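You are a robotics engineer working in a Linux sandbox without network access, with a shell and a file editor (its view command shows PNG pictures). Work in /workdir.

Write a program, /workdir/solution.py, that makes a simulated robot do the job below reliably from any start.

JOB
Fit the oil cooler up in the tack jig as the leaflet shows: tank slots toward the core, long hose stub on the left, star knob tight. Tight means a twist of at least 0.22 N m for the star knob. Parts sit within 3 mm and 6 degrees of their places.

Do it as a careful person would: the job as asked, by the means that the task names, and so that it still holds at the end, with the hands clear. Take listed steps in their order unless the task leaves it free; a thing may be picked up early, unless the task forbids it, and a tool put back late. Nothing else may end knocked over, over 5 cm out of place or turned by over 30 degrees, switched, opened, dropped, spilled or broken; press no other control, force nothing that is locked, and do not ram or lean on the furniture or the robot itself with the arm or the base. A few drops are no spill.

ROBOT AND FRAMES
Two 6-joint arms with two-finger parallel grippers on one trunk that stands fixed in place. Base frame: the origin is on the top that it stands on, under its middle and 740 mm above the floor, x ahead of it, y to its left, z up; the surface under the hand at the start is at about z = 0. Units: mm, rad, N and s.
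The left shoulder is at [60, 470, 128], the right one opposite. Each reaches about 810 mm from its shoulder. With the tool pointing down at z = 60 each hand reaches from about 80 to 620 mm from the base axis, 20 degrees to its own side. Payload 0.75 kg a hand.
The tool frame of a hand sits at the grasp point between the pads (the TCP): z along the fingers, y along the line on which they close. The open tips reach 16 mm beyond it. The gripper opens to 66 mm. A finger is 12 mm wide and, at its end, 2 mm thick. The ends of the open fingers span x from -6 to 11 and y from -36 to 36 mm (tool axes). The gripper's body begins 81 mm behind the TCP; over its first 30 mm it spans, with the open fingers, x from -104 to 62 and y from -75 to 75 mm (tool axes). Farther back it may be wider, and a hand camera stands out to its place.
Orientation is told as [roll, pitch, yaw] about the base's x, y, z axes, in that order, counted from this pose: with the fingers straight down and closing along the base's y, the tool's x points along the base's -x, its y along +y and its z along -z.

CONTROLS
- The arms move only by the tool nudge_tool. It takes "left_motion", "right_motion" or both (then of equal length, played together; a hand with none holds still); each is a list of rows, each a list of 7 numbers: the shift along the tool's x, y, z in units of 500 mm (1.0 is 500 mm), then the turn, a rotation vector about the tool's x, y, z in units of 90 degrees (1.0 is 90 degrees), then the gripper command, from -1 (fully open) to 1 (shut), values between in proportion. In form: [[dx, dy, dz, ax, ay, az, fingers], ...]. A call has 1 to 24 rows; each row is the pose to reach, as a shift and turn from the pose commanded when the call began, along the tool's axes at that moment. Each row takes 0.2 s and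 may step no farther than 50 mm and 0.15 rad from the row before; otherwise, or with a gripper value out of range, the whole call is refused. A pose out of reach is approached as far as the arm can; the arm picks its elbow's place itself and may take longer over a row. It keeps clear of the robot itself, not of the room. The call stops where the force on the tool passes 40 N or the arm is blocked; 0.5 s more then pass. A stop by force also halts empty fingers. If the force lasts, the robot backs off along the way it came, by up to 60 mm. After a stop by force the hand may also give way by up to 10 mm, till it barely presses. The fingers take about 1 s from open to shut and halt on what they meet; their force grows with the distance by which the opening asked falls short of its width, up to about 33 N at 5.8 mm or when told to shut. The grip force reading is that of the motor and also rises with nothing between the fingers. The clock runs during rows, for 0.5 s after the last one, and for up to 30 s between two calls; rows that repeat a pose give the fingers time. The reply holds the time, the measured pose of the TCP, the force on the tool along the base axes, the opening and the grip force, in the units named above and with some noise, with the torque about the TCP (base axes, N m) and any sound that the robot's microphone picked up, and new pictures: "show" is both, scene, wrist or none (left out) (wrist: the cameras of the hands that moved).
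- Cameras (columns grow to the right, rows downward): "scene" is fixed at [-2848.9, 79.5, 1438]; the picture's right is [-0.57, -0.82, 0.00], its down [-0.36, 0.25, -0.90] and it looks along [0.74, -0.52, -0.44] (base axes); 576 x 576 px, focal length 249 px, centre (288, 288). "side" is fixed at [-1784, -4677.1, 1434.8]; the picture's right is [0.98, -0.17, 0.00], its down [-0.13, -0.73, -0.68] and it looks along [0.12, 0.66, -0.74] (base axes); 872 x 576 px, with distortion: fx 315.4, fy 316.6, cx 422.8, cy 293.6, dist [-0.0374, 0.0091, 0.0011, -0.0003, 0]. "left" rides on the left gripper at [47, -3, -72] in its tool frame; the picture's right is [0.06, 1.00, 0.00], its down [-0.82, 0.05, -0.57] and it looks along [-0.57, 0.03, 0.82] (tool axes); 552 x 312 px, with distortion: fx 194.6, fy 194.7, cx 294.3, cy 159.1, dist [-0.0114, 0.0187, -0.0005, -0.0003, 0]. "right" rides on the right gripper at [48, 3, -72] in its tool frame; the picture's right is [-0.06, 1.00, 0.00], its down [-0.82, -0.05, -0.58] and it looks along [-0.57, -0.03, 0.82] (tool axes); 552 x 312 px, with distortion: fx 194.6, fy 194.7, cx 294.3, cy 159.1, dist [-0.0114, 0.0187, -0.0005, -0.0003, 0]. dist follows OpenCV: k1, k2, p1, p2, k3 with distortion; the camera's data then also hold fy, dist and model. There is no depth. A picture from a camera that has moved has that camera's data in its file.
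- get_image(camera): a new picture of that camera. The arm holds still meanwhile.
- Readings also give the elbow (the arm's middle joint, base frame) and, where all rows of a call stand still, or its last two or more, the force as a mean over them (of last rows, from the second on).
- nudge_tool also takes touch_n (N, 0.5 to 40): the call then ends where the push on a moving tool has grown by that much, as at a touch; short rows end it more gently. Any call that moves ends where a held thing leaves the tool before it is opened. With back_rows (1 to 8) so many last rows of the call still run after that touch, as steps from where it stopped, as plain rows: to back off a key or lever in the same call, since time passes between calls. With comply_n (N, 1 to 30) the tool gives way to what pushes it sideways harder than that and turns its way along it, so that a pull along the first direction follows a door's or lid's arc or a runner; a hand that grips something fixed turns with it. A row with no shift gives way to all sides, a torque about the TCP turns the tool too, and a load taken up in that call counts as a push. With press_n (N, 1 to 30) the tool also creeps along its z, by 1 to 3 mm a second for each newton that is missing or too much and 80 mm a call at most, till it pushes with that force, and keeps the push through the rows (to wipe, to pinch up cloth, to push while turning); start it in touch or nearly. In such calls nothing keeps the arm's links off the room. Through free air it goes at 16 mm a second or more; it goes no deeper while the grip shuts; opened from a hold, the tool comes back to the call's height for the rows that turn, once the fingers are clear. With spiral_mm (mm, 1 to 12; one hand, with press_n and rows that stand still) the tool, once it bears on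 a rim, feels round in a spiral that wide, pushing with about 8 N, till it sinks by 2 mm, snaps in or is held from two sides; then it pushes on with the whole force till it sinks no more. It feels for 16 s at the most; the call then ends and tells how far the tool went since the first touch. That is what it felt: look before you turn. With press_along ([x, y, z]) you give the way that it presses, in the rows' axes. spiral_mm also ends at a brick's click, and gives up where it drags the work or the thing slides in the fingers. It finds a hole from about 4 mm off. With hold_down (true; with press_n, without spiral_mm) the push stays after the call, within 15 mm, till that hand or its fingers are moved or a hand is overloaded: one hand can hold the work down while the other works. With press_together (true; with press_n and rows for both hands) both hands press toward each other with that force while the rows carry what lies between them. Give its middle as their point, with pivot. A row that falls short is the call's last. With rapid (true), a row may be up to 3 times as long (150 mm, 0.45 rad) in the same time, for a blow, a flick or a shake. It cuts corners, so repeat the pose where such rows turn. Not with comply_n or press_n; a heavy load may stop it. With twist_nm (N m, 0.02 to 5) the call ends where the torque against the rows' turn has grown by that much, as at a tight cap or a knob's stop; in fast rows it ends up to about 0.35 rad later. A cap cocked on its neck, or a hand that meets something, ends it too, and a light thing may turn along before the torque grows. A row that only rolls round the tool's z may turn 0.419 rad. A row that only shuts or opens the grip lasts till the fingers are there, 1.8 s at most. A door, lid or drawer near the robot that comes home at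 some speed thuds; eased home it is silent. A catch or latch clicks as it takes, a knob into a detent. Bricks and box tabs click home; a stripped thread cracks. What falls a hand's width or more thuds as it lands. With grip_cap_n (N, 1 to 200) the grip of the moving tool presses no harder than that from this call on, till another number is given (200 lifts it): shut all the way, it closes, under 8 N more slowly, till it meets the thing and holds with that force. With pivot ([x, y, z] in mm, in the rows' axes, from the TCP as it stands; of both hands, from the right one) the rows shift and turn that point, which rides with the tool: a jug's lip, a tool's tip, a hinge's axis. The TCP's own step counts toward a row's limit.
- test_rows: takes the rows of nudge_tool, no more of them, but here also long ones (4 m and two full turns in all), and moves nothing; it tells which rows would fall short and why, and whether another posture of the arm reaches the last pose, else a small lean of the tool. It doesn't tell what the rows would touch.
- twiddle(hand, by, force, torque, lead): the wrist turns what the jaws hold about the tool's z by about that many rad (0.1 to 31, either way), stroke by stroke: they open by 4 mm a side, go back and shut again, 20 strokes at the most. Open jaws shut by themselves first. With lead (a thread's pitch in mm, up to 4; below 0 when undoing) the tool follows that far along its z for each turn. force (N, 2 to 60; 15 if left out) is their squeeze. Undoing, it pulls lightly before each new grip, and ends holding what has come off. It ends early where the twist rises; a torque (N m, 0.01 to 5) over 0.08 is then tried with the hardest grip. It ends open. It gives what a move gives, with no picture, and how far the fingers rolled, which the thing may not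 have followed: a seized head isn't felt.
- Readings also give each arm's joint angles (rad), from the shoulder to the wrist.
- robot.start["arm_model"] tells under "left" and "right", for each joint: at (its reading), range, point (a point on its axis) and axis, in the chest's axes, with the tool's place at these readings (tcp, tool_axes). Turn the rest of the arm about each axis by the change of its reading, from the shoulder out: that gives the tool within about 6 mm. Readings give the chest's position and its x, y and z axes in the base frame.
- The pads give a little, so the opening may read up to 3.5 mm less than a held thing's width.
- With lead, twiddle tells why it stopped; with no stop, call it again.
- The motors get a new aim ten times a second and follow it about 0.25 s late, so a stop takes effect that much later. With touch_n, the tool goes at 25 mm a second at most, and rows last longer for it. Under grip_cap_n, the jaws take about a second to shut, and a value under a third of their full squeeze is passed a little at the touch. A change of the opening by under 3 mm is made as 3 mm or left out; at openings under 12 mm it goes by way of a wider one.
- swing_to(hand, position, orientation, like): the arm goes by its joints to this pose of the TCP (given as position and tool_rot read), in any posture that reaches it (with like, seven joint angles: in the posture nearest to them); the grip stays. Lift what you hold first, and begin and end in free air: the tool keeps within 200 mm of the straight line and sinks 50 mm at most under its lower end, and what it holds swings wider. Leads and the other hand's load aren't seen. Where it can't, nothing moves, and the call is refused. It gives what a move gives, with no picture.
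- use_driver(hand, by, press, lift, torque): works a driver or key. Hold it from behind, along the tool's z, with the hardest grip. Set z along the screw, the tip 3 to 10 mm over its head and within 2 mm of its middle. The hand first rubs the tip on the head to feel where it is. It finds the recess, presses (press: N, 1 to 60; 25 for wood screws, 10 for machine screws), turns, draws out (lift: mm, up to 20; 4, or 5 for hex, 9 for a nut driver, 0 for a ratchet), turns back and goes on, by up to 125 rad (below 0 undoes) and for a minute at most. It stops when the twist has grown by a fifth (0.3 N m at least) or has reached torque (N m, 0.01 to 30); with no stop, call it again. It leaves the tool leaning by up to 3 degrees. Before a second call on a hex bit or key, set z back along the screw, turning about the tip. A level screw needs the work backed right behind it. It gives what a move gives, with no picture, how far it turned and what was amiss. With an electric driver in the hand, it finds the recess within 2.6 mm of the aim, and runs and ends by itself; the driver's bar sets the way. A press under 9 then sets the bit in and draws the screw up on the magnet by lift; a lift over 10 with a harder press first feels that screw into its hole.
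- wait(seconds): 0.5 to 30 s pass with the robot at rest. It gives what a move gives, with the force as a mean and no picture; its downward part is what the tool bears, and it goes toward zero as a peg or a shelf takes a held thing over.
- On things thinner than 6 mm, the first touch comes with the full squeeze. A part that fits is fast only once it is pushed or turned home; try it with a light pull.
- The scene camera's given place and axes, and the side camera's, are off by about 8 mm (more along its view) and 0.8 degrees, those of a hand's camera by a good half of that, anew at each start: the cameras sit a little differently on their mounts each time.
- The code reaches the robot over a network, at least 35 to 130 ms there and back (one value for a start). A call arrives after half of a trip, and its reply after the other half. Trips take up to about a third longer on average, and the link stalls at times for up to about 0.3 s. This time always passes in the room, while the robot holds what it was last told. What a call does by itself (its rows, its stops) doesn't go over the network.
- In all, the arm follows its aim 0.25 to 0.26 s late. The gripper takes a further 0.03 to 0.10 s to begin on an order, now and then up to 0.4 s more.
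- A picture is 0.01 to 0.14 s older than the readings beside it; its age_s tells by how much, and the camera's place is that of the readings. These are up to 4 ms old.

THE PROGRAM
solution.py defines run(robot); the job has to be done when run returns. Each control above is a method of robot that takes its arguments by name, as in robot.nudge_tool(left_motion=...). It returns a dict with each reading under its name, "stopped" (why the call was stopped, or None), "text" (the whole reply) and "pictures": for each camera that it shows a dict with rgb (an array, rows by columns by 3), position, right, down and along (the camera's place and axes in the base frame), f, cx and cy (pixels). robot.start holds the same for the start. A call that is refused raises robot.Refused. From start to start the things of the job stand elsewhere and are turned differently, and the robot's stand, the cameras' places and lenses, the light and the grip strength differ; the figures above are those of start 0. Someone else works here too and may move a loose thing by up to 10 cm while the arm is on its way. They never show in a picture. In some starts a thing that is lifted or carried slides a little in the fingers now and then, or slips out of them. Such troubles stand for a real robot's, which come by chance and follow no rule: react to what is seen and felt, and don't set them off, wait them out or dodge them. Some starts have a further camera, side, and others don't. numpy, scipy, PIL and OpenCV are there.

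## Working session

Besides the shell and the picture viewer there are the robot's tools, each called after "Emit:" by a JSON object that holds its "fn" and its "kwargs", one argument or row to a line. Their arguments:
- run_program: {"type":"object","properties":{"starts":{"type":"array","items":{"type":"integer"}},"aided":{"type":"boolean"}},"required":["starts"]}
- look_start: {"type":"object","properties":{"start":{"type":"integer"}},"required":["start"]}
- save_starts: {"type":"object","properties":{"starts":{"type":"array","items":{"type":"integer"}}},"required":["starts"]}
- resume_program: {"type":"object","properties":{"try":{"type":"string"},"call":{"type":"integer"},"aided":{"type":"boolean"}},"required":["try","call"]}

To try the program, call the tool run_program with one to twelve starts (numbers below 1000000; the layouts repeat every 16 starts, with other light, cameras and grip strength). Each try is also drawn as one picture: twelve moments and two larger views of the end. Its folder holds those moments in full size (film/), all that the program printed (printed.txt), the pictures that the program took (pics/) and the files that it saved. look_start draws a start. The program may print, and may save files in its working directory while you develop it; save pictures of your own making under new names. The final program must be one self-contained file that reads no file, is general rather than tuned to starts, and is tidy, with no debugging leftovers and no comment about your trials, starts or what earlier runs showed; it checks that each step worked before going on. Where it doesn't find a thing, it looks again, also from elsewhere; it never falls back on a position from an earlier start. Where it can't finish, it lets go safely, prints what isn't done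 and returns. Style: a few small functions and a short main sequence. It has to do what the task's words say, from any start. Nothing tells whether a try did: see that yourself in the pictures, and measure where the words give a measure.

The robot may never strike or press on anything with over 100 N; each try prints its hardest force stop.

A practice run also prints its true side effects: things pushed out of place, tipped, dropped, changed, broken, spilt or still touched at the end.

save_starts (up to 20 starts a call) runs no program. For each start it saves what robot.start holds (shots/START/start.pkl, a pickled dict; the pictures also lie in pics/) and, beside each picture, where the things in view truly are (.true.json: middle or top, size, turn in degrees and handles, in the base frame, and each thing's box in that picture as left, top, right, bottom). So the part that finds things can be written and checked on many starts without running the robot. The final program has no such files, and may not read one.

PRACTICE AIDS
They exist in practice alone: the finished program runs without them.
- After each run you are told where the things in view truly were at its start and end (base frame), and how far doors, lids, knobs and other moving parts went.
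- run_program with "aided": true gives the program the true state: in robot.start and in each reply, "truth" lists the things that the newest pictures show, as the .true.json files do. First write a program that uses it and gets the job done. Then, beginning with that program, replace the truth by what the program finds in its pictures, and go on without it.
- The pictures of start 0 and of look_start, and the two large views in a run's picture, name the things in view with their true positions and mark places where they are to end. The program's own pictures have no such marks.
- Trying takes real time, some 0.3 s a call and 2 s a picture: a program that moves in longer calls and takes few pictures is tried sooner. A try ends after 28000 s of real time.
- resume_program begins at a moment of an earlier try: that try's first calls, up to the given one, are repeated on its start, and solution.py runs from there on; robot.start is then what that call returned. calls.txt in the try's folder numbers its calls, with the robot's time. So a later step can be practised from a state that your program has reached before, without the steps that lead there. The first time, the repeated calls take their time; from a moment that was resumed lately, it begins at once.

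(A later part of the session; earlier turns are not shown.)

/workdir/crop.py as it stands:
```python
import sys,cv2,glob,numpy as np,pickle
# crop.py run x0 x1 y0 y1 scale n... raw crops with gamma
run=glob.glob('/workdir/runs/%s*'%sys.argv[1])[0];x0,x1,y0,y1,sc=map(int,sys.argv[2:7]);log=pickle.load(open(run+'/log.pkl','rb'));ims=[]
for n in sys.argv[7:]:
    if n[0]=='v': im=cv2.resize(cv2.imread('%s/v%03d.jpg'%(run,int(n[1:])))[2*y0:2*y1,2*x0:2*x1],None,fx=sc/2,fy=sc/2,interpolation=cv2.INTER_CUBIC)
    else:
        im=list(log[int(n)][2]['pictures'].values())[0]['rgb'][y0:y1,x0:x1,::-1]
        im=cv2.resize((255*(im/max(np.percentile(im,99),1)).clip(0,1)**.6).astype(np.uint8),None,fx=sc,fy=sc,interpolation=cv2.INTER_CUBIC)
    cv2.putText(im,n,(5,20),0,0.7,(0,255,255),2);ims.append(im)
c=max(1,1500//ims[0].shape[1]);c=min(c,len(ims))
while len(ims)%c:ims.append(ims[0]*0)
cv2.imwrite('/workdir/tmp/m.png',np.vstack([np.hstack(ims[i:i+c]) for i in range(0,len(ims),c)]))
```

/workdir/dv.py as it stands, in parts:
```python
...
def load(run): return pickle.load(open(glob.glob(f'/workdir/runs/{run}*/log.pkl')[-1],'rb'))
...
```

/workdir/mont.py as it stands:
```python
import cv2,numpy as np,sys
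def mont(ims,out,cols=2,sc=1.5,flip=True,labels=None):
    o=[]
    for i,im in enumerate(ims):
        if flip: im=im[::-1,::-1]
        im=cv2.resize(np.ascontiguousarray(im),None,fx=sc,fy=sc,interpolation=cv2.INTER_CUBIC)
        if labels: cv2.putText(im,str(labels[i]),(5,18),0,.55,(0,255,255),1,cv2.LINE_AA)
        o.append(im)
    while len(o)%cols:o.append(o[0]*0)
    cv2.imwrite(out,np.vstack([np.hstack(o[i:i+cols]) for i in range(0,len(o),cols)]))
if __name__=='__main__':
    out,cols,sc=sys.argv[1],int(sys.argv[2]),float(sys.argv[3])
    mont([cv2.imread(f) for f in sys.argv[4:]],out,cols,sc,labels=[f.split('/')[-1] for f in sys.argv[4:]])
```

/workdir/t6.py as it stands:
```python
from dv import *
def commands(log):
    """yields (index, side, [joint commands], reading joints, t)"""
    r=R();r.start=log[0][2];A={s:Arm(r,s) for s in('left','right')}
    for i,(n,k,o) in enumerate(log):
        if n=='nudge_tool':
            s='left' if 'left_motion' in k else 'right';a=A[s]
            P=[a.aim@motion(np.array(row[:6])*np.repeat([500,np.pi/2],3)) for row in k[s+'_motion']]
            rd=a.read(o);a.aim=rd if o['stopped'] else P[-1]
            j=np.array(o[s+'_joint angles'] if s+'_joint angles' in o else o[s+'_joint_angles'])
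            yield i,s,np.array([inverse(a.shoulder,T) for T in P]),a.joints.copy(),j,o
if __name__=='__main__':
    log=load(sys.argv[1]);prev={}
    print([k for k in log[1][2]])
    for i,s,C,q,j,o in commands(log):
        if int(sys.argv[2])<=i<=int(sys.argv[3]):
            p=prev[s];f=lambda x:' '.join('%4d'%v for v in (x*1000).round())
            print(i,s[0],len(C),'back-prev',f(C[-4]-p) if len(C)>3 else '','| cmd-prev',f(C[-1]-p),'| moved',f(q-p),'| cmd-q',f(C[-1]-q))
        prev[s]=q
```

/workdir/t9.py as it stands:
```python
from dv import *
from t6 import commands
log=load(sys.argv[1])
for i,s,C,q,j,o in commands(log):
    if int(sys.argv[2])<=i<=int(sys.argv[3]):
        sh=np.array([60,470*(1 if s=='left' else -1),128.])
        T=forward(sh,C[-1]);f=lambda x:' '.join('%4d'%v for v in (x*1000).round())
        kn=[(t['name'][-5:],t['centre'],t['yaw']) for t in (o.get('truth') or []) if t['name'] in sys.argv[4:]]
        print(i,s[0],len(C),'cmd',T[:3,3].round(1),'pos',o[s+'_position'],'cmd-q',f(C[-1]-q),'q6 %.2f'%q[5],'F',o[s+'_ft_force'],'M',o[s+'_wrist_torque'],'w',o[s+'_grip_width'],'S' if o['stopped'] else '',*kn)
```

View /workdir/tmp/m.png

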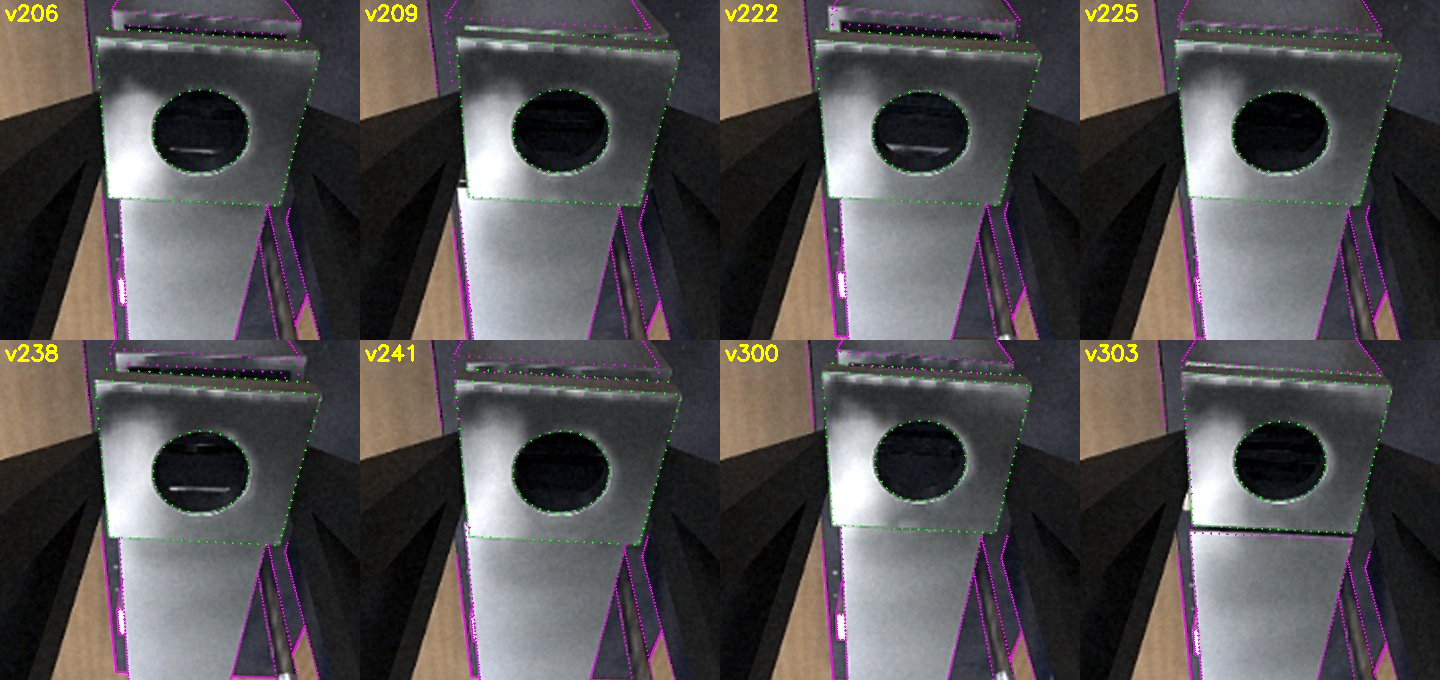

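```bash
cd /workdir && cat > tr.py <<'E'
# tr.py run a b : truth of things on the jig, per call
from dv import *
log=load(sys.argv[1]);last=None
for i in range(int(sys.argv[2]),int(sys.argv[3])+1):
    n,k,o=log[i];t=[t for t in (o.get('truth') or []) if 190<t['centre'][0]<300 and t['centre'][2]>30 and t['name']!='tack jig' and -80<t['centre'][1]<230]
    s=' '.join('%s(%d %d %d|%d %d)'%(t['name'].split()[-1],*t['centre'],t['yaw'],t['tilt']) for t in t)
    side='left' if 'left_motion' in k else 'right'
    if n=='nudge_tool': print(i,s,'F',o[side+'_ft_force'])
E
python3 tr.py 019_start13 100 112; python3 tr.py 019_start13 205 213;  python3 tr.py 019_start13 237 246; python3 tr.py 019_start13 299 305; python3 tr.py 019_start13 334 368
```

```text
100 core(248 51 57|90 1) F [0.4, -1.8, 7.3]
102 core(248 51 57|90 1) F [0.6, -3.6, -2.1]
103 core(249 49 55|90 0) F [1.2, -2.6, 4.8]
105 core(249 49 55|90 0) F [3.4, -4.2, -3.6]
106 core(249 49 55|90 0) F [0.3, -1.3, -2.5]
107 core(249 49 55|90 0) F [0.4, -1.5, -4.2]
109 core(249 49 55|90 0) F [4.4, -0.3, 1.9]
110 core(249 49 55|90 0) F [0.5, 0.0, 2.8]
112 core(249 49 55|90 0) F [4.4, 1.2, 2.6]
205 core(249 49 55|90 0) tank(248 149 54|90 0) lid(248 148 103|-90 1) tank(247 -49 54|-90 0) F [0.9, -1.0, 2.7]
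207 core(249 49 55|90 0) tank(248 149 54|90 0) lid(248 149 97|-90 1) tank(247 -49 54|-90 0) F [-0.6, -1.3, 4.2]
208 core(249 49 55|90 0) tank(250 148 55|90 3) lid(252 148 96|-90 2) tank(247 -49 54|-90 0) F [0.8, -0.1, 14.9]
210 core(249 49 55|90 0) tank(251 148 55|90 3) lid(252 148 96|-90 2) tank(247 -49 54|-90 0) F [-1.4, 2.5, 1.1]
211 core(249 49 55|90 0) tank(253 149 56|92 5) lid(256 149 96|-88 1) tank(247 -49 54|-90 0) F [2.7, -5.5, 8.7]
213 core(249 49 55|90 0) tank(250 152 60|92 6) lid(252 155 102|-88 2) tank(247 -49 54|-90 0) F [1.6, -1.0, -4.7]
237 core(249 49 55|90 0) tank(250 148 54|92 0) lid(248 148 103|-90 1) tank(248 -49 54|-90 0) F [0.4, -0.5, 2.7]
239 core(249 49 55|90 0) tank(250 148 54|92 0) lid(249 148 97|-90 1) tank(248 -49 54|-90 0) F [0.8, -1.5, 2.8]
240 core(249 49 55|90 0) tank(251 148 54|92 1) lid(250 147 97|-90 1) tank(248 -49 54|-90 0) F [-0.4, 1.6, 17.0]
242 core(249 49 55|90 0) tank(251 148 54|92 1) lid(250 147 97|-89 1) tank(248 -49 54|-90 0) F [-0.8, 0.5, 4.3]
243 core(248 49 55|90 0) tank(248 148 54|90 1) lid(248 148 97|-90 2) tank(248 -49 54|-90 0) F [-0.9, -2.0, 6.9]
245 core(248 49 55|90 0) tank(247 149 54|90 0) lid(243 150 111|-90 1) tank(248 -49 54|-90 0) F [1.0, -0.2, -4.5]
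246 core(248 49 55|90 0) tank(247 149 54|90 0) tank(248 -49 54|-90 0) F [0.7, -1.8, 2.8]
299 core(248 49 55|90 0) tank(247 149 54|90 0) lid(247 149 104|-89 1) tank(248 -49 54|-90 0) F [1.7, -0.8, 2.0]
301 core(248 49 55|90 0) tank(247 149 54|90 0) lid(248 148 97|-90 1) tank(248 -49 54|-90 0) F [1.3, -0.4, 2.0]
302 core(248 49 55|90 0) tank(248 148 54|90 0) lid(248 148 92|-89 0) tank(248 -49 54|-90 0) F [-0.6, -1.1, 9.8]
304 core(248 49 55|90 0) tank(248 148 54|90 0) lid(248 148 92|-90 0) tank(248 -49 54|-90 0) F [-0.2, -0.1, 1.2]
305 core(248 49 55|90 0) tank(248 148 54|90 0) lid(248 148 92|-90 0) tank(248 -49 54|-90 0) F [-0.6, -0.7, -0.9]
334 core(248 49 55|90 0) lid(248 148 92|-90 0) tank(248 -49 54|-90 0) lid(248 -49 103|90 1) F [-0.3, 0.6, 2.0]
336 core(248 49 55|90 0) lid(248 148 92|-90 0) tank(248 -49 54|-90 0) lid(247 -49 98|90 1) F [0.8, 1.8, 7.3]
337 core(248 49 55|90 0) lid(248 148 92|-90 0) tank(248 -49 54|-90 0) lid(248 -48 95|90 10) F [0.8, 1.6, 13.8]
339 core(248 49 55|90 0) lid(248 148 92|-90 0) tank(248 -49 54|-90 0) lid(248 -49 95|90 10) F [0.6, 0.2, -0.9]
340 core(249 51 55|90 0) lid(249 149 92|-90 0) tank(246 -51 55|-88 3) lid(246 -53 94|92 5) F [3.2, 8.8, 7.8]
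342 core(249 51 55|90 0) lid(249 149 92|-90 0) tank(246 -49 54|-89 0) lid(242 -61 101|92 3) F [0.8, 1.0, -3.4]
344 core(249 51 55|90 0) lid(249 149 92|-90 0) tank(246 -49 54|-89 0) lid(244 -55 99|90 2) F [1.6, 1.1, 3.2]
346 core(249 51 55|90 0) lid(249 149 92|-90 0) tank(246 -49 54|-89 0) lid(248 -51 103|91 1) F [0.7, 1.2, 3.1]
348 core(249 51 55|90 0) lid(249 149 92|-90 0) tank(246 -49 54|-89 0) lid(247 -49 104|90 2) F [0.5, 0.8, 2.1]
350 core(249 51 55|90 0) lid(249 149 92|-90 0) tank(246 -49 54|-89 0) lid(248 -49 97|90 2) F [-1.2, -2.2, 2.7]
351 core(249 51 55|90 0) lid(249 149 92|-90 0) tank(247 -48 54|-89 1) lid(248 -47 94|90 2) F [0.5, 1.5, 12.8]
353 core(249 51 55|90 0) lid(249 149 92|-90 0) tank(248 -48 54|-89 1) lid(248 -47 94|90 2) F [-1.8, -4.9, -0.6]
354 core(249 51 55|90 0) lid(249 149 92|-90 0) tank(246 -51 56|-89 5) lid(245 -54 95|91 3) F [2.8, 8.3, 8.4]
356 core(249 51 55|90 0) lid(249 149 92|-90 0) tank(248 -49 54|-90 0) lid(245 -56 108|91 2) F [-0.5, -0.8, -3.9]
358 core(249 51 55|90 0) lid(249 149 92|-90 0) tank(248 -49 54|-90 0) lid(249 -50 104|90 1) F [0.7, 2.2, 2.1]
360 core(249 51 55|90 0) lid(249 149 92|-90 0) tank(248 -49 54|-90 0) lid(249 -49 104|90 1) F [0.4, 1.2, 2.0]
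362 core(249 51 55|90 0) lid(249 149 92|-90 0) tank(248 -49 54|-90 0) lid(248 -48 104|90 1) F [0.2, 1.2, 3.2]
364 core(249 51 55|90 0) lid(249 149 92|-90 0) tank(248 -49 54|-90 0) lid(247 -49 97|90 1) F [0.5, 1.2, 3.3]
365 core(249 51 55|90 0) lid(249 149 92|-90 0) tank(248 -48 54|-90 1) lid(248 -48 94|90 2) F [1.7, 2.4, 14.3]
367 core(249 51 55|90 0) lid(249 149 92|-90 0) tank(249 -48 54|-90 1) lid(249 -48 94|90 2) F [0.8, 3.9, 4.7]
368 core(249 51 55|90 0) lid(249 149 92|-90 0) tank(247 -48 54|-90 0) lid(247 -48 92|90 0) F [2.0, 5.0, 1.3]
```

```bash
cd /workdir && grep -h "SEATED lid\|FELT lid\|FINAL tank\|FINAL core" runs/01[0-9]_start*/notes.txt /dev/null -H | sed 's/runs.//; s/.notes.txt//' | cut -c1-150; python3 crop.py 019_start13 200 380 70 240 2 335 338 341 349 352 361 364 368
```

```text
012_start1:#115 FINAL core [-0.7 -0.4  0.3 -0.1  0.1 -0.1]
012_start1:#132 FINAL tank [ 0.3 -0.8 -0.4 -0.2 -0.1  0.2]
012_start1:#157 FINAL tank [-0.4  0.6 -0.8  0.2 -0.4 -0.2]
015_start10:#394 FINAL core q 0.85 [ 0.9 -0.5  1.4 -0.1 -1.4 -0. ] ('small core', [199.0, 101.0, 57.0], -90.0)
015_start10:#438 FINAL tank q 0.76 [-0.1 -0.9  0.5  0.  -0.4  0.2] ('slotted tank', [199.0, 199.0, 54.0], 90.0)
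015_start10:#463 FINAL tank q 0.66 [-0.4 -0.9 -0.2 -0.  -0.2  0.1] ('slotted tank', [197.0, 1.0, 54.0], -90.0)
015_start10:#479 SEATED lid [-0.6 -0.2 -0.4 -0.1  0.7  0.2] ('slotted tank', [199.0, 199.0, 54.0], 90.0)
015_start10:#496 SEATED lid [ 1.8  0.5  2.4 -0.1  2.6 -0.3] ('tank lid', [197.0, -1.0, 94.0], -91.0)
015_start10:#506 SEATED lid [ 1.3  1.1  0.2  0.5  0.3 -0.1] ('slotted tank', [198.0, 0.0, 54.0], -90.0)
015_start2:#150 FINAL core q 0.84 [ 2.3 -0.1  1.6 -0.  -1.1 -0.2] ('small core', [248.0, 52.0, 57.0], 90.0)
015_start2:#175 FINAL tank q 0.79 [-0.  -0.8 -0.7 -0.3 -0.2  0.1] ('slotted tank', [249.0, 149.0, 54.0], 90.0)
015_start2:#207 FINAL tank q 0.80 [-0.  -1.1 -0.9  0.1 -0.2 -0. ] ('slotted tank', [247.0, -49.0, 54.0], -90.0)
015_start2:#227 SEATED lid [-0.5 -0.8 -0.4 -0.   0.5 -0.1] ('slotted tank', [249.0, 149.0, 54.0], 90.0)
015_start2:#250 SEATED lid [ 0.5 -0.  -0.4 -0.   0.4 -0.1] ('tank lid', [248.0, -50.0, 93.0], -90.0)
015_start4:#102 FINAL core q 0.84 [-0.9 -0.2  0.4 -0.1  0.2 -0.1] ('small core', [248.0, 49.0, 55.0], 90.0)
015_start4:#128 FINAL tank q 0.64 [ 0.1 -1.  -0.1 -0.2 -0.2  0.2] ('slotted tank', [249.0, 148.0, 54.0], 90.0)
015_start4:#192 FINAL tank q 0.74 [-0.5 -0.3 -0.4  0.1 -0.3 -0. ] ('slotted tank', [248.0, -49.0, 54.0], -90.0)
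015_start4:#214 SEATED lid [-0.3  0.8  7.9 -0.   0.8 -0. ] ('slotted tank', [249.0, 148.0, 54.0], 90.0)
015_start4:#225 SEATED lid [-0.8  0.2  7.3 -0.5  1.8 -0.3] ('slotted tank', [250.0, 147.0, 54.0], 90.0)
015_start4:#238 SEATED lid [ 1.   0.2  4.4 -0.1 -1.   0. ] ('slotted tank', [250.0, 147.0, 54.0], 91.0)
015_start4:#242 SEATED lid [-2.2 -0.3  6.6 -0.3  3.3  0.4] ('slotted tank', [250.0, 147.0, 54.0], 90.0)
015_start4:#247 SEATED lid [ 0.5 -0.1  4.1 -0.5  0.3  0.1] ('slotted tank', [250.0, 147.0, 54.0], 91.0)
015_start4:#253 SEATED lid [-1.7 -0.5  5.3 -0.5  3.1 -0.1] ('slotted tank', [250.0, 147.0, 54.0], 91.0)
015_start4:#317 SEATED lid [-0.3 -0.8 -0.7 -0.2  0.5  0.2] ('slotted tank', [250.0, 148.0, 54.0], 91.0)
015_start4:#339 SEATED lid [-0.4  0.1  1.3  0.2 -0.  -0.2] ('slotted tank', [248.0, -49.0, 54.0], -90.0)
015_start5:#103 FINAL core q 0.82 [ 1.3 -0.4  1.1 -0.4 -1.2 -0.4] ('small core', [248.0, 51.0, 57.0], -90.0)
015_start5:#135 FINAL tank q 0.75 [ 0.2 -0.8 -0.1 -0.4 -0.2 -0.1] ('slotted tank', [249.0, 149.0, 54.0], 90.0)
015_start5:#158 FINAL tank q 0.74 [ 0.1 -1.3 -0.8  0.3 -0.3  0.4] ('slotted tank', [247.0, -49.0, 54.0], -90.0)
015_start5:#175 SEATED lid [-0.7 -0.7 -0.3 -0.   0.8 -0.2] ('tank lid', [250.0, 148.0, 92.0], 90.0)
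015_start5:#213 SEATED lid [-1.5  0.6  1.2  0.4  1.  -0.1] ('slotted tank', [247.0, -48.0, 54.0], -90.0)
015_start6:#113 FINAL core q 0.81 [ 1.5 -0.7  1.7 -0.2 -1.2  0. ] ('small core', [249.0, 51.0, 57.0], -90.0)
015_start6:#142 FINAL tank q 0.77 [-0.2 -1.2 -0.7 -0.1 -0.2  0.2] ('slotted tank', [249.0, 149.0, 54.0], 90.0)
015_start6:#160 FINAL tank q 0.78 [ 0.1 -0.7 -0.7  0.1 -0.2 -0.1] ('slotted tank', [247.0, -49.0, 54.0], -90.0)
015_start6:#176 SEATED lid [-0.2 -0.5  1.2 -0.2  0.9 -0.3] ('slotted tank', [249.0, 149.0, 54.0], 90.0)
015_start6:#203 SEATED lid [0.9 1.6 0.4 0.3 0.3 0.1] ('slotted tank', [249.0, -50.0, 54.0], -90.0)
015_start7:#102 FINAL core q 0.80 [ 0.3 -0.5  1.2 -0.2 -1.4 -0.1] ('small core', [248.0, 50.0, 57.0], 90.0)
015_start7:#128 FINAL tank q 0.74 [-0.6 -1.1 -0.3 -0.1 -0.  -0.2] ('slotted tank', [249.0, 149.0, 54.0], 90.0)
015_start7:#194 FINAL tank q 0.72 [-0.1 -0.3 -0.4 -0.  -0.3  0.2] ('slotted tank', [248.0, -49.0, 54.0], -90.0)
019_start13:#108 FINAL core q 0.86 [-2.  -0.6 -0.3 -0.1  0.1 -0. ] 2.04 ('small core', [249.0, 49.0, 55.0], 90.0)
019_start13:#136 FINAL tank q 0.72 [-0.4 -0.3 -0.2 -0.2 -0.2  0.4] 0.50 ('slotted tank', [248.0, 149.0, 54.0], 90.0)
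019_start13:#153 FINAL tank q 0.64 [ 0.4 -0.4 -0.4  0.  -0.5 -0. ] 0.59 ('slotted tank', [247.0, -49.0, 54.0], -90.0)
019_start13:#209 SEATED lid [-1.  -3.6  3.6 -0.5  0.6  0.1] 3.96 ('slotted tank', [250.0, 148.0, 55.0], 90.0)
019_start13:#212 FELT lid [ 0.2 -7.8  3.5 -1.  -0.2  1.6] 7.78 ('tank lid', [256.0, 149.0, 96.0], -88.0)
019_start13:#225 SEATED lid [-0.5 -1.1  4.1 -0.4  0.4 -0.5] 4.41 ('slotted tank', [248.0, 148.0, 54.0], 90.0)
019_start13:#228 FELT lid [-0.8 -4.1  5.1 -0.2  1.2 -0.5] 5.53 ('slotted tank', [251.0, 148.0, 54.0], 92.0)
019_start13:#241 SEATED lid [-1.2 -1.9  4.1 -0.5  0.3  0.2] 4.38 ('tank lid', [250.0, 147.0, 97.0], -90.0)
019_start13:#244 FELT lid [-0.  -0.4  4.5 -0.5  1.  -0.6] 5.01 ('slotted tank', [248.0, 148.0, 54.0], 90.0)
019_start13:#303 SEATED lid [-0.5 -0.8 -0.8 -0.2 -0.6 -0. ] 0.92 ('slotted tank', [248.0, 148.0, 54.0], 90.0)
019_start13:#338 SEATED lid [-1.7 -0.2  2.1  0.6  6.2 -0.2] 4.33 ('tank lid', [248.0, -48.0, 95.0], 90.0)
019_start13:#341 FELT lid [ 2.8 -1.8  1.8  1.5  4.9  1.7] 3.90 ('tank lid', [246.0, -53.0, 94.0], 92.0)
019_start13:#352 SEATED lid [-1.9  0.3  2.1 -0.3  0.3  0. ] 2.29 ('slotted tank', [247.0, -48.0, 54.0], -89.0)
019_start13:#355 FELT lid [ 4.8 -3.   2.5  0.4  2.2  0.3] 5.64 ('tank lid', [245.0, -54.0, 95.0], 91.0)
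019_start13:#366 SEATED lid [-1.3  0.8  1.7  0.3 -0.1 -0.4] 1.84 ('slotted tank', [248.0, -48.0, 54.0], -90.0)Traceback (most recent call last):
  File "/workdir/crop.py", line 7, in <module>
    im=list(log[int(n)][2]['pictures'].values())[0]['rgb'][y0:y1,x0:x1,::-1]
       ~~~~~~~~~~~~~~~~~~~~~~~~~~~~~~~~~~~~~~~~~^^^
IndexError: list index out of range
```

View /workdir/tmp/m.png

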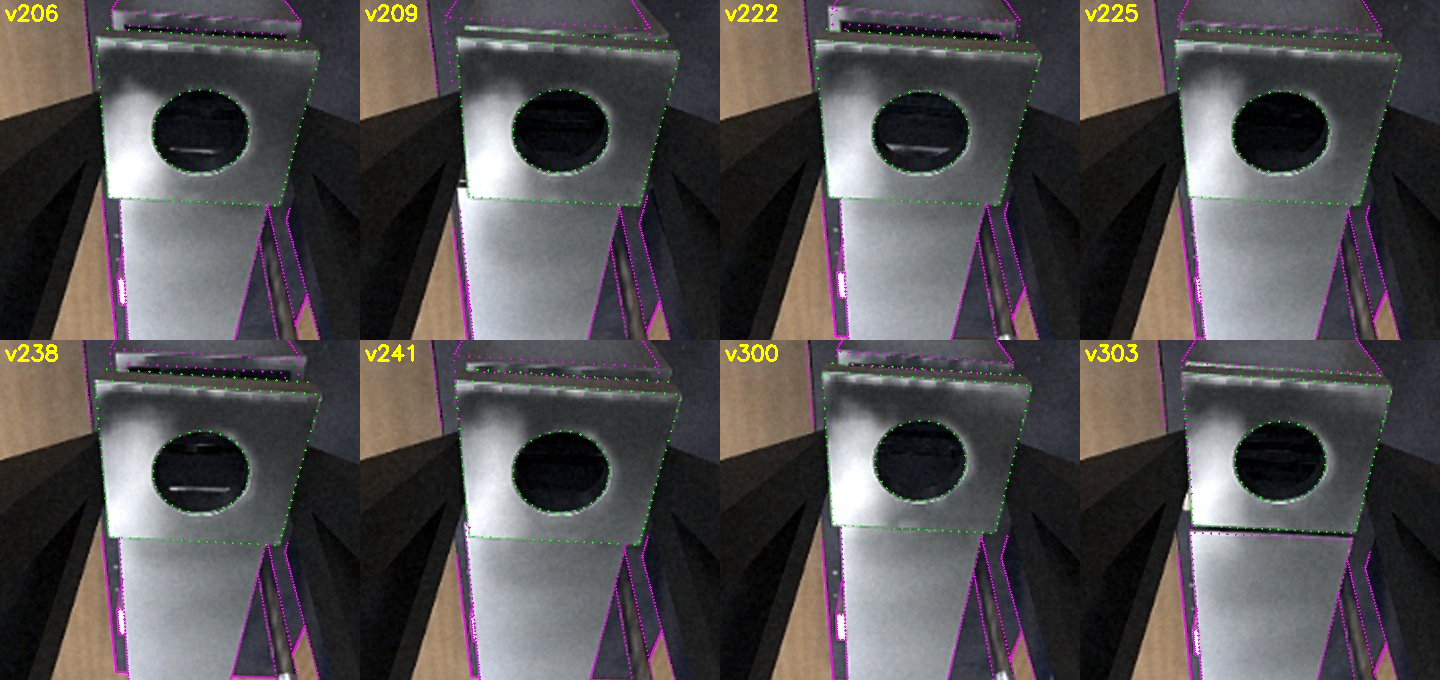

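```bash
cd /workdir && export OMP_NUM_THREADS=1 OPENBLAS_NUM_THREADS=1; python3 - <<'E'
from dv import *
for run in ['019_start13','015_start2','015_start4','015_start5','015_start6','015_start10']:
    log=load(run);out=[];last=None
    for i,(n,k,o) in enumerate(log):
        if n!='nudge_tool':continue
        side='left' if 'left_motion' in k else 'right'
        p=np.array(o[side+'_position'])
        for t in o.get('truth') or []:
            if t['name']=='tank lid' and 90<t['centre'][2]<106 and norm(p[:2]-t['centre'][:2])<15 and 37<o[side+'_grip_width']<41:
                out.append('%d%s z%d d%.1f F%d'%(i,side[0],t['centre'][2],p[2]-t['centre'][2],o[side+'_ft_force'][2]))
    print(run,*[x for x in out if int(x.split()[1][1:])<100],sep=' | ')
E
python3 crop.py 019_start13 200 380 70 240 2 196 202 206 209 292 298 300 303
```

```text
019_start13 | 207l z97 d12.5 F4 | 208l z96 d12.9 F14 | 210l z96 d13.3 F1 | 211l z96 d12.6 F8 | 215l z98 d13.2 F2 | 223l z97 d12.5 F7 | 224l z97 d12.5 F20 | 226l z97 d12.7 F4 | 227l z98 d12.3 F9 | 239l z97 d12.8 F2 | 240l z97 d12.3 F17 | 242l z97 d12.4 F4 | 243l z97 d12.2 F6 | 301l z97 d18.8 F2 | 302l z92 d18.0 F9 | 304l z92 d18.1 F1
015_start2 | 225l z96 d15.2 F2 | 226l z92 d15.1 F11 | 228l z92 d15.2 F0 | 248l z98 d12.5 F2 | 249l z93 d13.0 F10 | 251l z93 d13.2 F4
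015_start4 | 211l z97 d16.1 F3 | 213l z96 d16.3 F14 | 223l z96 d16.4 F11 | 224l z95 d16.1 F23 | 226l z99 d15.7 F1 | 236l z95 d14.9 F8 | 237l z93 d15.3 F21 | 239l z99 d15.0 F1 | 241l z95 d15.1 F20 | 245l z95 d13.8 F8 | 246l z94 d14.2 F21 | 248l z99 d14.2 F1 | 250l z99 d14.5 F2 | 252l z95 d14.4 F21 | 315l z97 d18.6 F1 | 316l z92 d18.6 F9 | 318l z92 d18.8 F0 | 337r z96 d11.4 F1 | 338r z94 d11.7 F13 | 340r z95 d11.0 F0
015_start5 | 173l z97 d15.2 F2 | 174l z92 d15.6 F6 | 176l z92 d15.9 F0 | 211r z96 d13.6 F2 | 212r z94 d13.1 F11 | 214r z94 d13.1 F2
015_start6 | 174l z96 d13.6 F2 | 175l z94 d12.8 F14 | 177l z94 d13.4 F1 | 202l z94 d12.8 F9 | 204l z94 d12.8 F3
015_start10 | 477l z98 d14.1 F2 | 478l z92 d14.7 F11 | 480l z93 d13.6 F1 | 494l z98 d12.1 F4 | 495l z94 d12.3 F12 | 497l z99 d12.0 F2 | 499l z99 d12.5 F2 | 505l z93 d12.1 F11 | 507l z93 d12.2 F0
```

View /workdir/tmp/m.png

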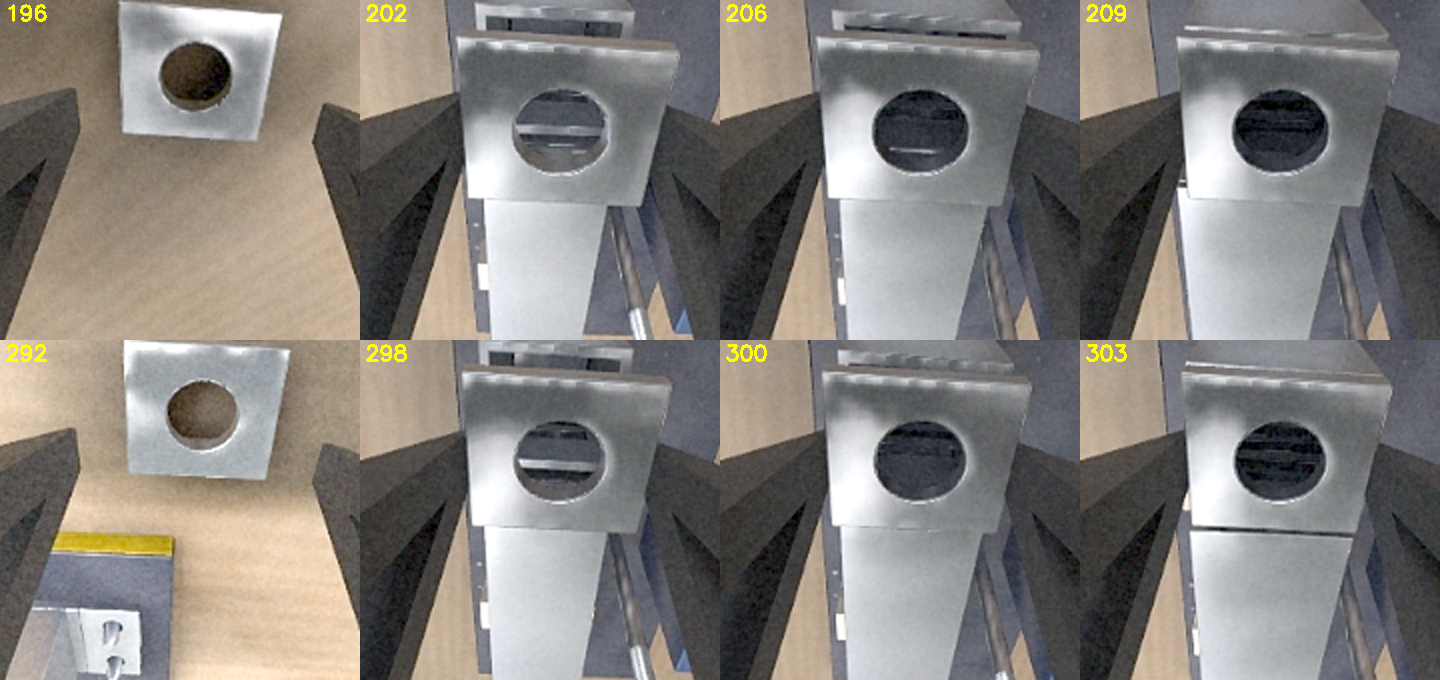

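```bash
cd /workdir && python3 t9.py 019_start13 194 201 'tank lid' | cut -c1-220; python3 t9.py 019_start13 291 297 'tank lid' | cut -c1-220;python3 t9.py 019_start13 324 330 | cut -c1-220; python3 - <<'E'
from dv import *
# how far does the hand move while the fingers close?
for run in ['019_start13','015_start2','015_start4','015_start5','015_start6','015_start7','015_start10']:
    log=load(run);out=[]
    for i,(n,k,o) in enumerate(log):
        if n!='nudge_tool':continue
        side='left' if 'left_motion' in k else 'right';rows=np.array(k[side+'_motion'])
        if rows[0,6]==1 and len(rows)==5 and not rows[:,:6].any():
            p0=np.array(log[i-1][2][side+'_position']);p1=np.array(o[side+'_position'])
            if p1[2]<110: out.append('%.0f:%.1f/%.1f'%(o[side+'_grip_width'],p1[2]-p0[2],norm((p1-p0)[:2])))
    print(run,*out)
E
```

```text
194 l 24 cmd [521.  150.2  71.6] pos [522.5, 148.4, 72.1] cmd-q   -4  -12   24   14  -12   -5 q6 -2.79 F [4.7, -3.1, 1.6] M [0.14, 0.13, 0.0] w 54.0  ('k lid', [524.0, 150.0, 6.0], 127.0) ('k lid', [390.0, 52.0, 6.0], -8
195 l 7 cmd [522.4 157.8  44.5] pos [520.7, 153.4, 48.8] cmd-q    3    7    1   16    2    3 q6 -2.78 F [-1.5, 1.8, 1.3] M [0.01, 0.14, 0.0] w 54.0  ('k lid', [524.0, 150.0, 6.0], 127.0) ('k lid', [390.0, 52.0, 6.0], -84
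197 l 6 cmd [522.8 157.5  30.3] pos [521.8, 153.3, 36.1] cmd-q    2    9    2   16    1    3 q6 -2.77 F [1.9, -1.2, 2.8] M [0.07, 0.16, 0.0] w 54.0  ('k lid', [524.0, 150.0, 6.0], 127.0) ('k lid', [390.0, 52.0, 6.0], -84
198 l 6 cmd [522.8 157.5  17.3] pos [522.1, 153.1, 21.8] cmd-q    2    7    2   16    3    3 q6 -2.77 F [0.9, -1.2, 2.6] M [0.05, 0.17, -0.01] w 54.0  ('k lid', [524.0, 150.0, 6.0], 127.0) ('k lid', [390.0, 52.0, 6.0], -
199 l 5 cmd [522.8 157.5  17.3] pos [521.3, 154.5, 18.2] cmd-q    2    1    1   12    1    2 q6 -2.77 F [-1.1, 1.7, 4.3] M [0.04, 0.1, 0.01] w 39.1  ('k lid', [524.0, 150.0, 6.0], 127.0) ('k lid', [390.0, 52.0, 6.0], -84
200 l 24 cmd [348.  122.  175.2] pos [350.6, 122.2, 169.5] cmd-q   -9  -17    7   10   -4   -5 q6 -0.61 F [6.3, -7.9, 1.7] M [0.13, 0.14, 0.02] w 39.1  ('k lid', [345.0, 121.0, 157.0], -12.0) ('k lid', [390.0, 52.0, 6.0]
201 l 19 cmd [252.1 148.  128.1] pos [250.4, 147.4, 132.5] cmd-q    1   17   -6    7    8   -1 q6 0.59 F [1.4, -0.3, 2.5] M [0.14, 0.11, 0.01] w 39.1  ('k lid', [249.0, 150.0, 120.0], -90.0) ('k lid', [390.0, 52.0, 6.0],
291 l 21 cmd [153.6 201.3  62.1] pos [160.6, 211.0, 48.6] cmd-q  -36    4  -60    1   78  -16 q6 -1.14 F [-0.1, -1.7, 3.0] M [0.13, 0.08, 0.04] w 54.0  ('k lid', [154.0, 211.0, 6.0], 0.0) ('k lid', [390.0, 52.0, 6.0], -8
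293 l 6 cmd [152.5 202.8  49.5] pos [160.3, 211.9, 36.5] cmd-q  -36   -2  -53   -2   74  -19 q6 -1.15 F [1.0, -1.1, 3.1] M [0.16, 0.07, -0.03] w 54.0  ('k lid', [154.0, 211.0, 6.0], 0.0) ('k lid', [390.0, 52.0, 6.0], -84
294 l 6 cmd [152.5 203.   36.4] pos [159.8, 212.7, 24.6] cmd-q  -35    1  -53   -3   73  -19 q6 -1.15 F [0.6, -0.7, 2.6] M [0.17, 0.06, -0.03] w 54.0  ('k lid', [154.0, 211.0, 6.0], 0.0) ('k lid', [390.0, 52.0, 6.0], -84
295 l 5 cmd [152.5 203.   36.4] pos [159.6, 212.3, 24.3] cmd-q  -35    1  -54    0   76  -19 q6 -1.15 F [-0.3, 0.2, 6.1] M [0.04, -0.04, 0.0] w 39.1  ('k lid', [154.0, 211.0, 6.0], 0.0) ('k lid', [390.0, 52.0, 6.0], -84.
296 l 24 cmd [241.4 132.  151.7] pos [248.3, 145.0, 141.5] cmd-q  -37   27  -70    8   58  -21 q6 0.58 F [0.0, -1.6, 2.2] M [0.16, 0.15, 0.02] w 39.1  ('k lid', [247.0, 148.0, 123.0], -90.0) ('k lid', [390.0, 52.0, 6.0],
297 l 3 cmd [242.3 132.7 147.7] pos [249.9, 146.6, 136.0] cmd-q  -38   25  -73    6   62  -24 q6 0.58 F [-0.2, -0.4, 0.8] M [0.01, 0.08, 0.06] w 39.1  ('k lid', [249.0, 149.0, 118.0], -90.0) ('k lid', [390.0, 52.0, 6.0],
324 r 1 cmd [ 114.6 -102.9   42.9] pos [118.5, -100.6, 47.7] cmd-q    5    6   11    9   -8   -2 q6 2.25 F [-0.9, 1.5, 2.3] M [-0.18, -0.03, 0.02] w 54.0 
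326 r 6 cmd [ 115.2 -101.9   29.6] pos [118.5, -100.3, 36.4] cmd-q    3   12   10   12  -14   -7 q6 2.24 F [0.5, 1.9, 2.7] M [-0.17, 0.05, -0.02] w 54.0 
327 r 6 cmd [ 114.9 -102.    16.5] pos [118.3, -99.3, 21.5] cmd-q    3    7   10   12   -8   -7 q6 2.24 F [1.0, 0.7, 2.1] M [-0.18, 0.07, 0.01] w 54.0 
328 r 5 cmd [ 114.9 -102.    16.5] pos [118.2, -99.4, 21.4] cmd-q    3    7   10   12   -8   -8 q6 2.24 F [0.2, 0.8, 6.8] M [-0.08, -0.01, -0.03] w 39.1 
329 r 24 cmd [246.6 -34.3 157.1] pos [248.6, -35.1, 159.4] cmd-q    3   -1    9    4  -10   -1 q6 -0.37 F [-3.9, -7.2, -3.4] M [0.17, -0.07, 0.0] w 39.1 
330 r 8 cmd [244.7 -33.9 127.9] pos [246.7, -33.5, 133.0] cmd-q    2    6    7    3   -3    3 q6 -0.37 F [-1.5, -1.9, 0.1] M [0.07, -0.1, 0.0] w 39.1 
019_start13 32:-0.1/0.2 32:-0.3/0.7 40:-0.6/0.2 39:-0.9/1.6 39:-1.1/0.6 39:-3.6/1.6 39:-0.3/0.4 35:-0.5/0.1 39:-0.1/0.1 18:0.1/1.2 24:-2.5/1.0 26:-1.1/0.3 37:-1.2/0.9 36:-3.3/0.9
015_start2
015_start4
015_start5
015_start6
015_start7
015_start10
```

```bash
cd /workdir && sed -n '/#42[0-9]/,$p' runs/019_start13/notes.txt | grep -v 'route\|found\|jig?\|held q' | cut -c1-200 | head -90
```

```text
#421 align strap [ 0.2  1.9  4.4  0.4 -0.2  0.2] trim [ -2. -16. -20.   4.   4.  -0.]
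#423 align strap [ 1.5 -0.7 -3.2 -0.1  0.6 -0.1] trim [ -0. -23. -17.   3.   3.  -1.]
#425 align strap [-0.  -1.6 -1.9 -0.1 -0.1  0.1] trim [  1. -14. -41.   2.  16.  -0.]
#427 align strap [-1.9  2.1  0.9 -0.1 -0.1 -0.1] trim [ -0. -17. -30.  -0.  10.  -1.]
#431 SEATED strap [ 0.5  1.1  0.2  0.3  0.4 -0.3] 1.18 ('hold-down strap', [281.0, 51.0, 103.0], -90.0)
#435 FINAL strap q 0.69 [ 0.9 -0.1 -0.   0.4  0.3 -0.2] 0.93 ('hold-down strap', [282.0, 50.0, 103.0], -90.0)
#435 PLAN star knob right 47.64 tilt 0 [150.2  -70.53   0.01]
#439 spot star knob right q 0.33 103 moved [-1.8  3.8 -0.5 -0.  -0.   1.7] at [ 366.44 -354.49   -0.47] ('star knob', [378.0, -354.0, 14.0], -76.0)
#439   err [ 6.2  8.5 -9.2 -0.6  1.2  1.8] trim [  4.  -6. -13.   1.   5.  -0.]
#441 spot star knob right q 0.31 102 moved [-0.7 -0.7 -2.   0.  -0.  -0.2] at [ 366.42 -355.44   -2.5 ] ('star knob', [378.0, -354.0, 14.0], -76.0)
#441   err [ 2.3 -0.7 -4.5 -0.2 -0.1 -0.4] trim [ 1. -6. -4.  4. -5. -3.]
#443 spot star knob right q 0.32 102 moved [-0.5  0.2 -0.5  0.  -0.   1.9] at [ 365.85 -355.64   -2.99] ('star knob', [378.0, -354.0, 14.0], -76.0)
#443   err [-0.1  0.9 -0.6 -0.1  0.   2. ] trim [ 2. -5. -5.  5. -4. -3.]
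#445   down err [-0.8  0.2  0.4  0.3  0.2  0.3]
#446   width 36.60 38
#455 PLAN star knob left 16.58 tilt 0 [287.77  48.82 115.5 ]
#460 spot star knob left q 0.57 101 moved [ 1.4 -0.8  0.8 -0.   0.1 -0.8] at [150.87 -70.08   0.76] ('star knob', [155.0, -70.0, 14.0], -76.0)
#460   err [ 0.2 -1.5  2.2  0.4  0.2 -0.7] trim [ -9. -13. -11.  -4.   3.   1.]
#462 spot star knob left q 0.55 100 moved [ 0.2  0.   0.   0.   0.1 -0. ] at [150.99 -69.96   0.77] ('star knob', [155.0, -70.0, 14.0], -76.0)
#462   err [-1.1 -0.9  2.6  0.1  0.1  0.3] trim [ -8. -14. -15.  -4.   8.  -1.]
#464 spot star knob left q 0.56 100 moved [-0.1  0.1  0.3  0.   0.1 -0. ] at [150.8  -69.93   1.02] ('star knob', [155.0, -70.0, 14.0], -76.0)
#464   err [ 0.4  0.8  0.2  0.2  0.  -0.3] trim [ -9. -16.  -9.  -2.   3.   1.]
#466   down err [ 1.   0.5 -0.8  0.   0.2  0.1]
#467   width 36.40 38
#471 align star knob [-0.9 -0.2  0.4 -0.1  0.1 -0.1] trim [ -8. -15.  -7.  -3.   1.   1.]
#473 align star knob [ 0.4  0.3  0.1  0.1 -0.1 -0.1] trim [ -8. -14.  -9.  -3.   1.   1.]
#476 SEATED star knob [-0.7 -0.2 -0.4  0.1 -0.3 -0.3] 0.73 ('star knob', [290.0, 50.0, 129.0], -30.0)
#480 FINAL star knob q 0.61 [-0.6 -0.1 -0.5  0.5 -0.2 -0.2] 0.57 ('star knob', [290.0, 50.0, 129.0], -30.0)
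#483 spot star knob left q 0.54 101 moved [-1.   0.3 -0.3 -0.   0.1 -0.5] at [288.18  49.26 114.69] ('star knob', [290.0, 50.0, 129.0], -30.0)
#483   err [ 1.7 -0.5 -0.2 -0.1  0.1 -0.4] trim [ -9. -18.  -2.  -1.  -2.  -2.]
#485   down err [-1.2 -0.6  0.6 -0.  -0.   0.2]
#486   width 36.40 38
#487 turned 5.16 twist 0.05 w 36.40 [286.56  49.6  140.62] ('star knob', [290.0, 50.0, 128.0], 34.0)
#492 turned 10.40 twist 0.02 w 36.40 [286.85  49.41 139.52] ('star knob', [290.0, 50.0, 127.0], 94.0)
#497 turned 15.64 twist 0.03 w 36.40 [287.44  48.91 138.23] ('star knob', [290.0, 50.0, 126.0], 154.0)
#502 turned 20.87 twist 0.08 w 36.40 [286.54  49.43 137.52] ('star knob', [290.0, 50.0, 125.0], -146.0)
#507 turned 26.11 twist 0.04 w 36.40 [286.84  49.44 136.43] ('star knob', [290.0, 50.0, 124.0], -86.0)
#512 turned 31.35 twist 0.09 w 36.40 [287.14  49.14 136.13] ('star knob', [290.0, 50.0, 123.0], -27.0)
#517 turned 36.58 twist 0.04 w 36.40 [286.93  49.25 135.33] ('star knob', [290.0, 50.0, 122.0], 34.0)
#522    [522 nudge_tool] stopped in row 8 (left hand): the torque grew by the amount asked; the commanded pose is now the measured one ['stopped in row 8 (left hand): the torque grew by the amount ask
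#523    tighten -1.26 0.11
#524    tighten -1.24 0.27
#525    tighten -1.21 0.29
#526    tighten -1.17 0.34
#527    tighten -1.14 0.35
#528    tighten -1.10 0.39
#529    tighten -1.06 0.44
#530    tighten -1.03 0.47
#530 turned 38.20 twist 0.47 w 36.40 [288.33  48.93 135.74] ('star knob', [290.0, 50.0, 122.0], -58.0)
#534 FINAL tight q 0.48 [ -0.3  -0.3  -1.   -0.   -0.5 151.3] ('star knob', [290.0, 50.0, 122.0], -58.0)
```

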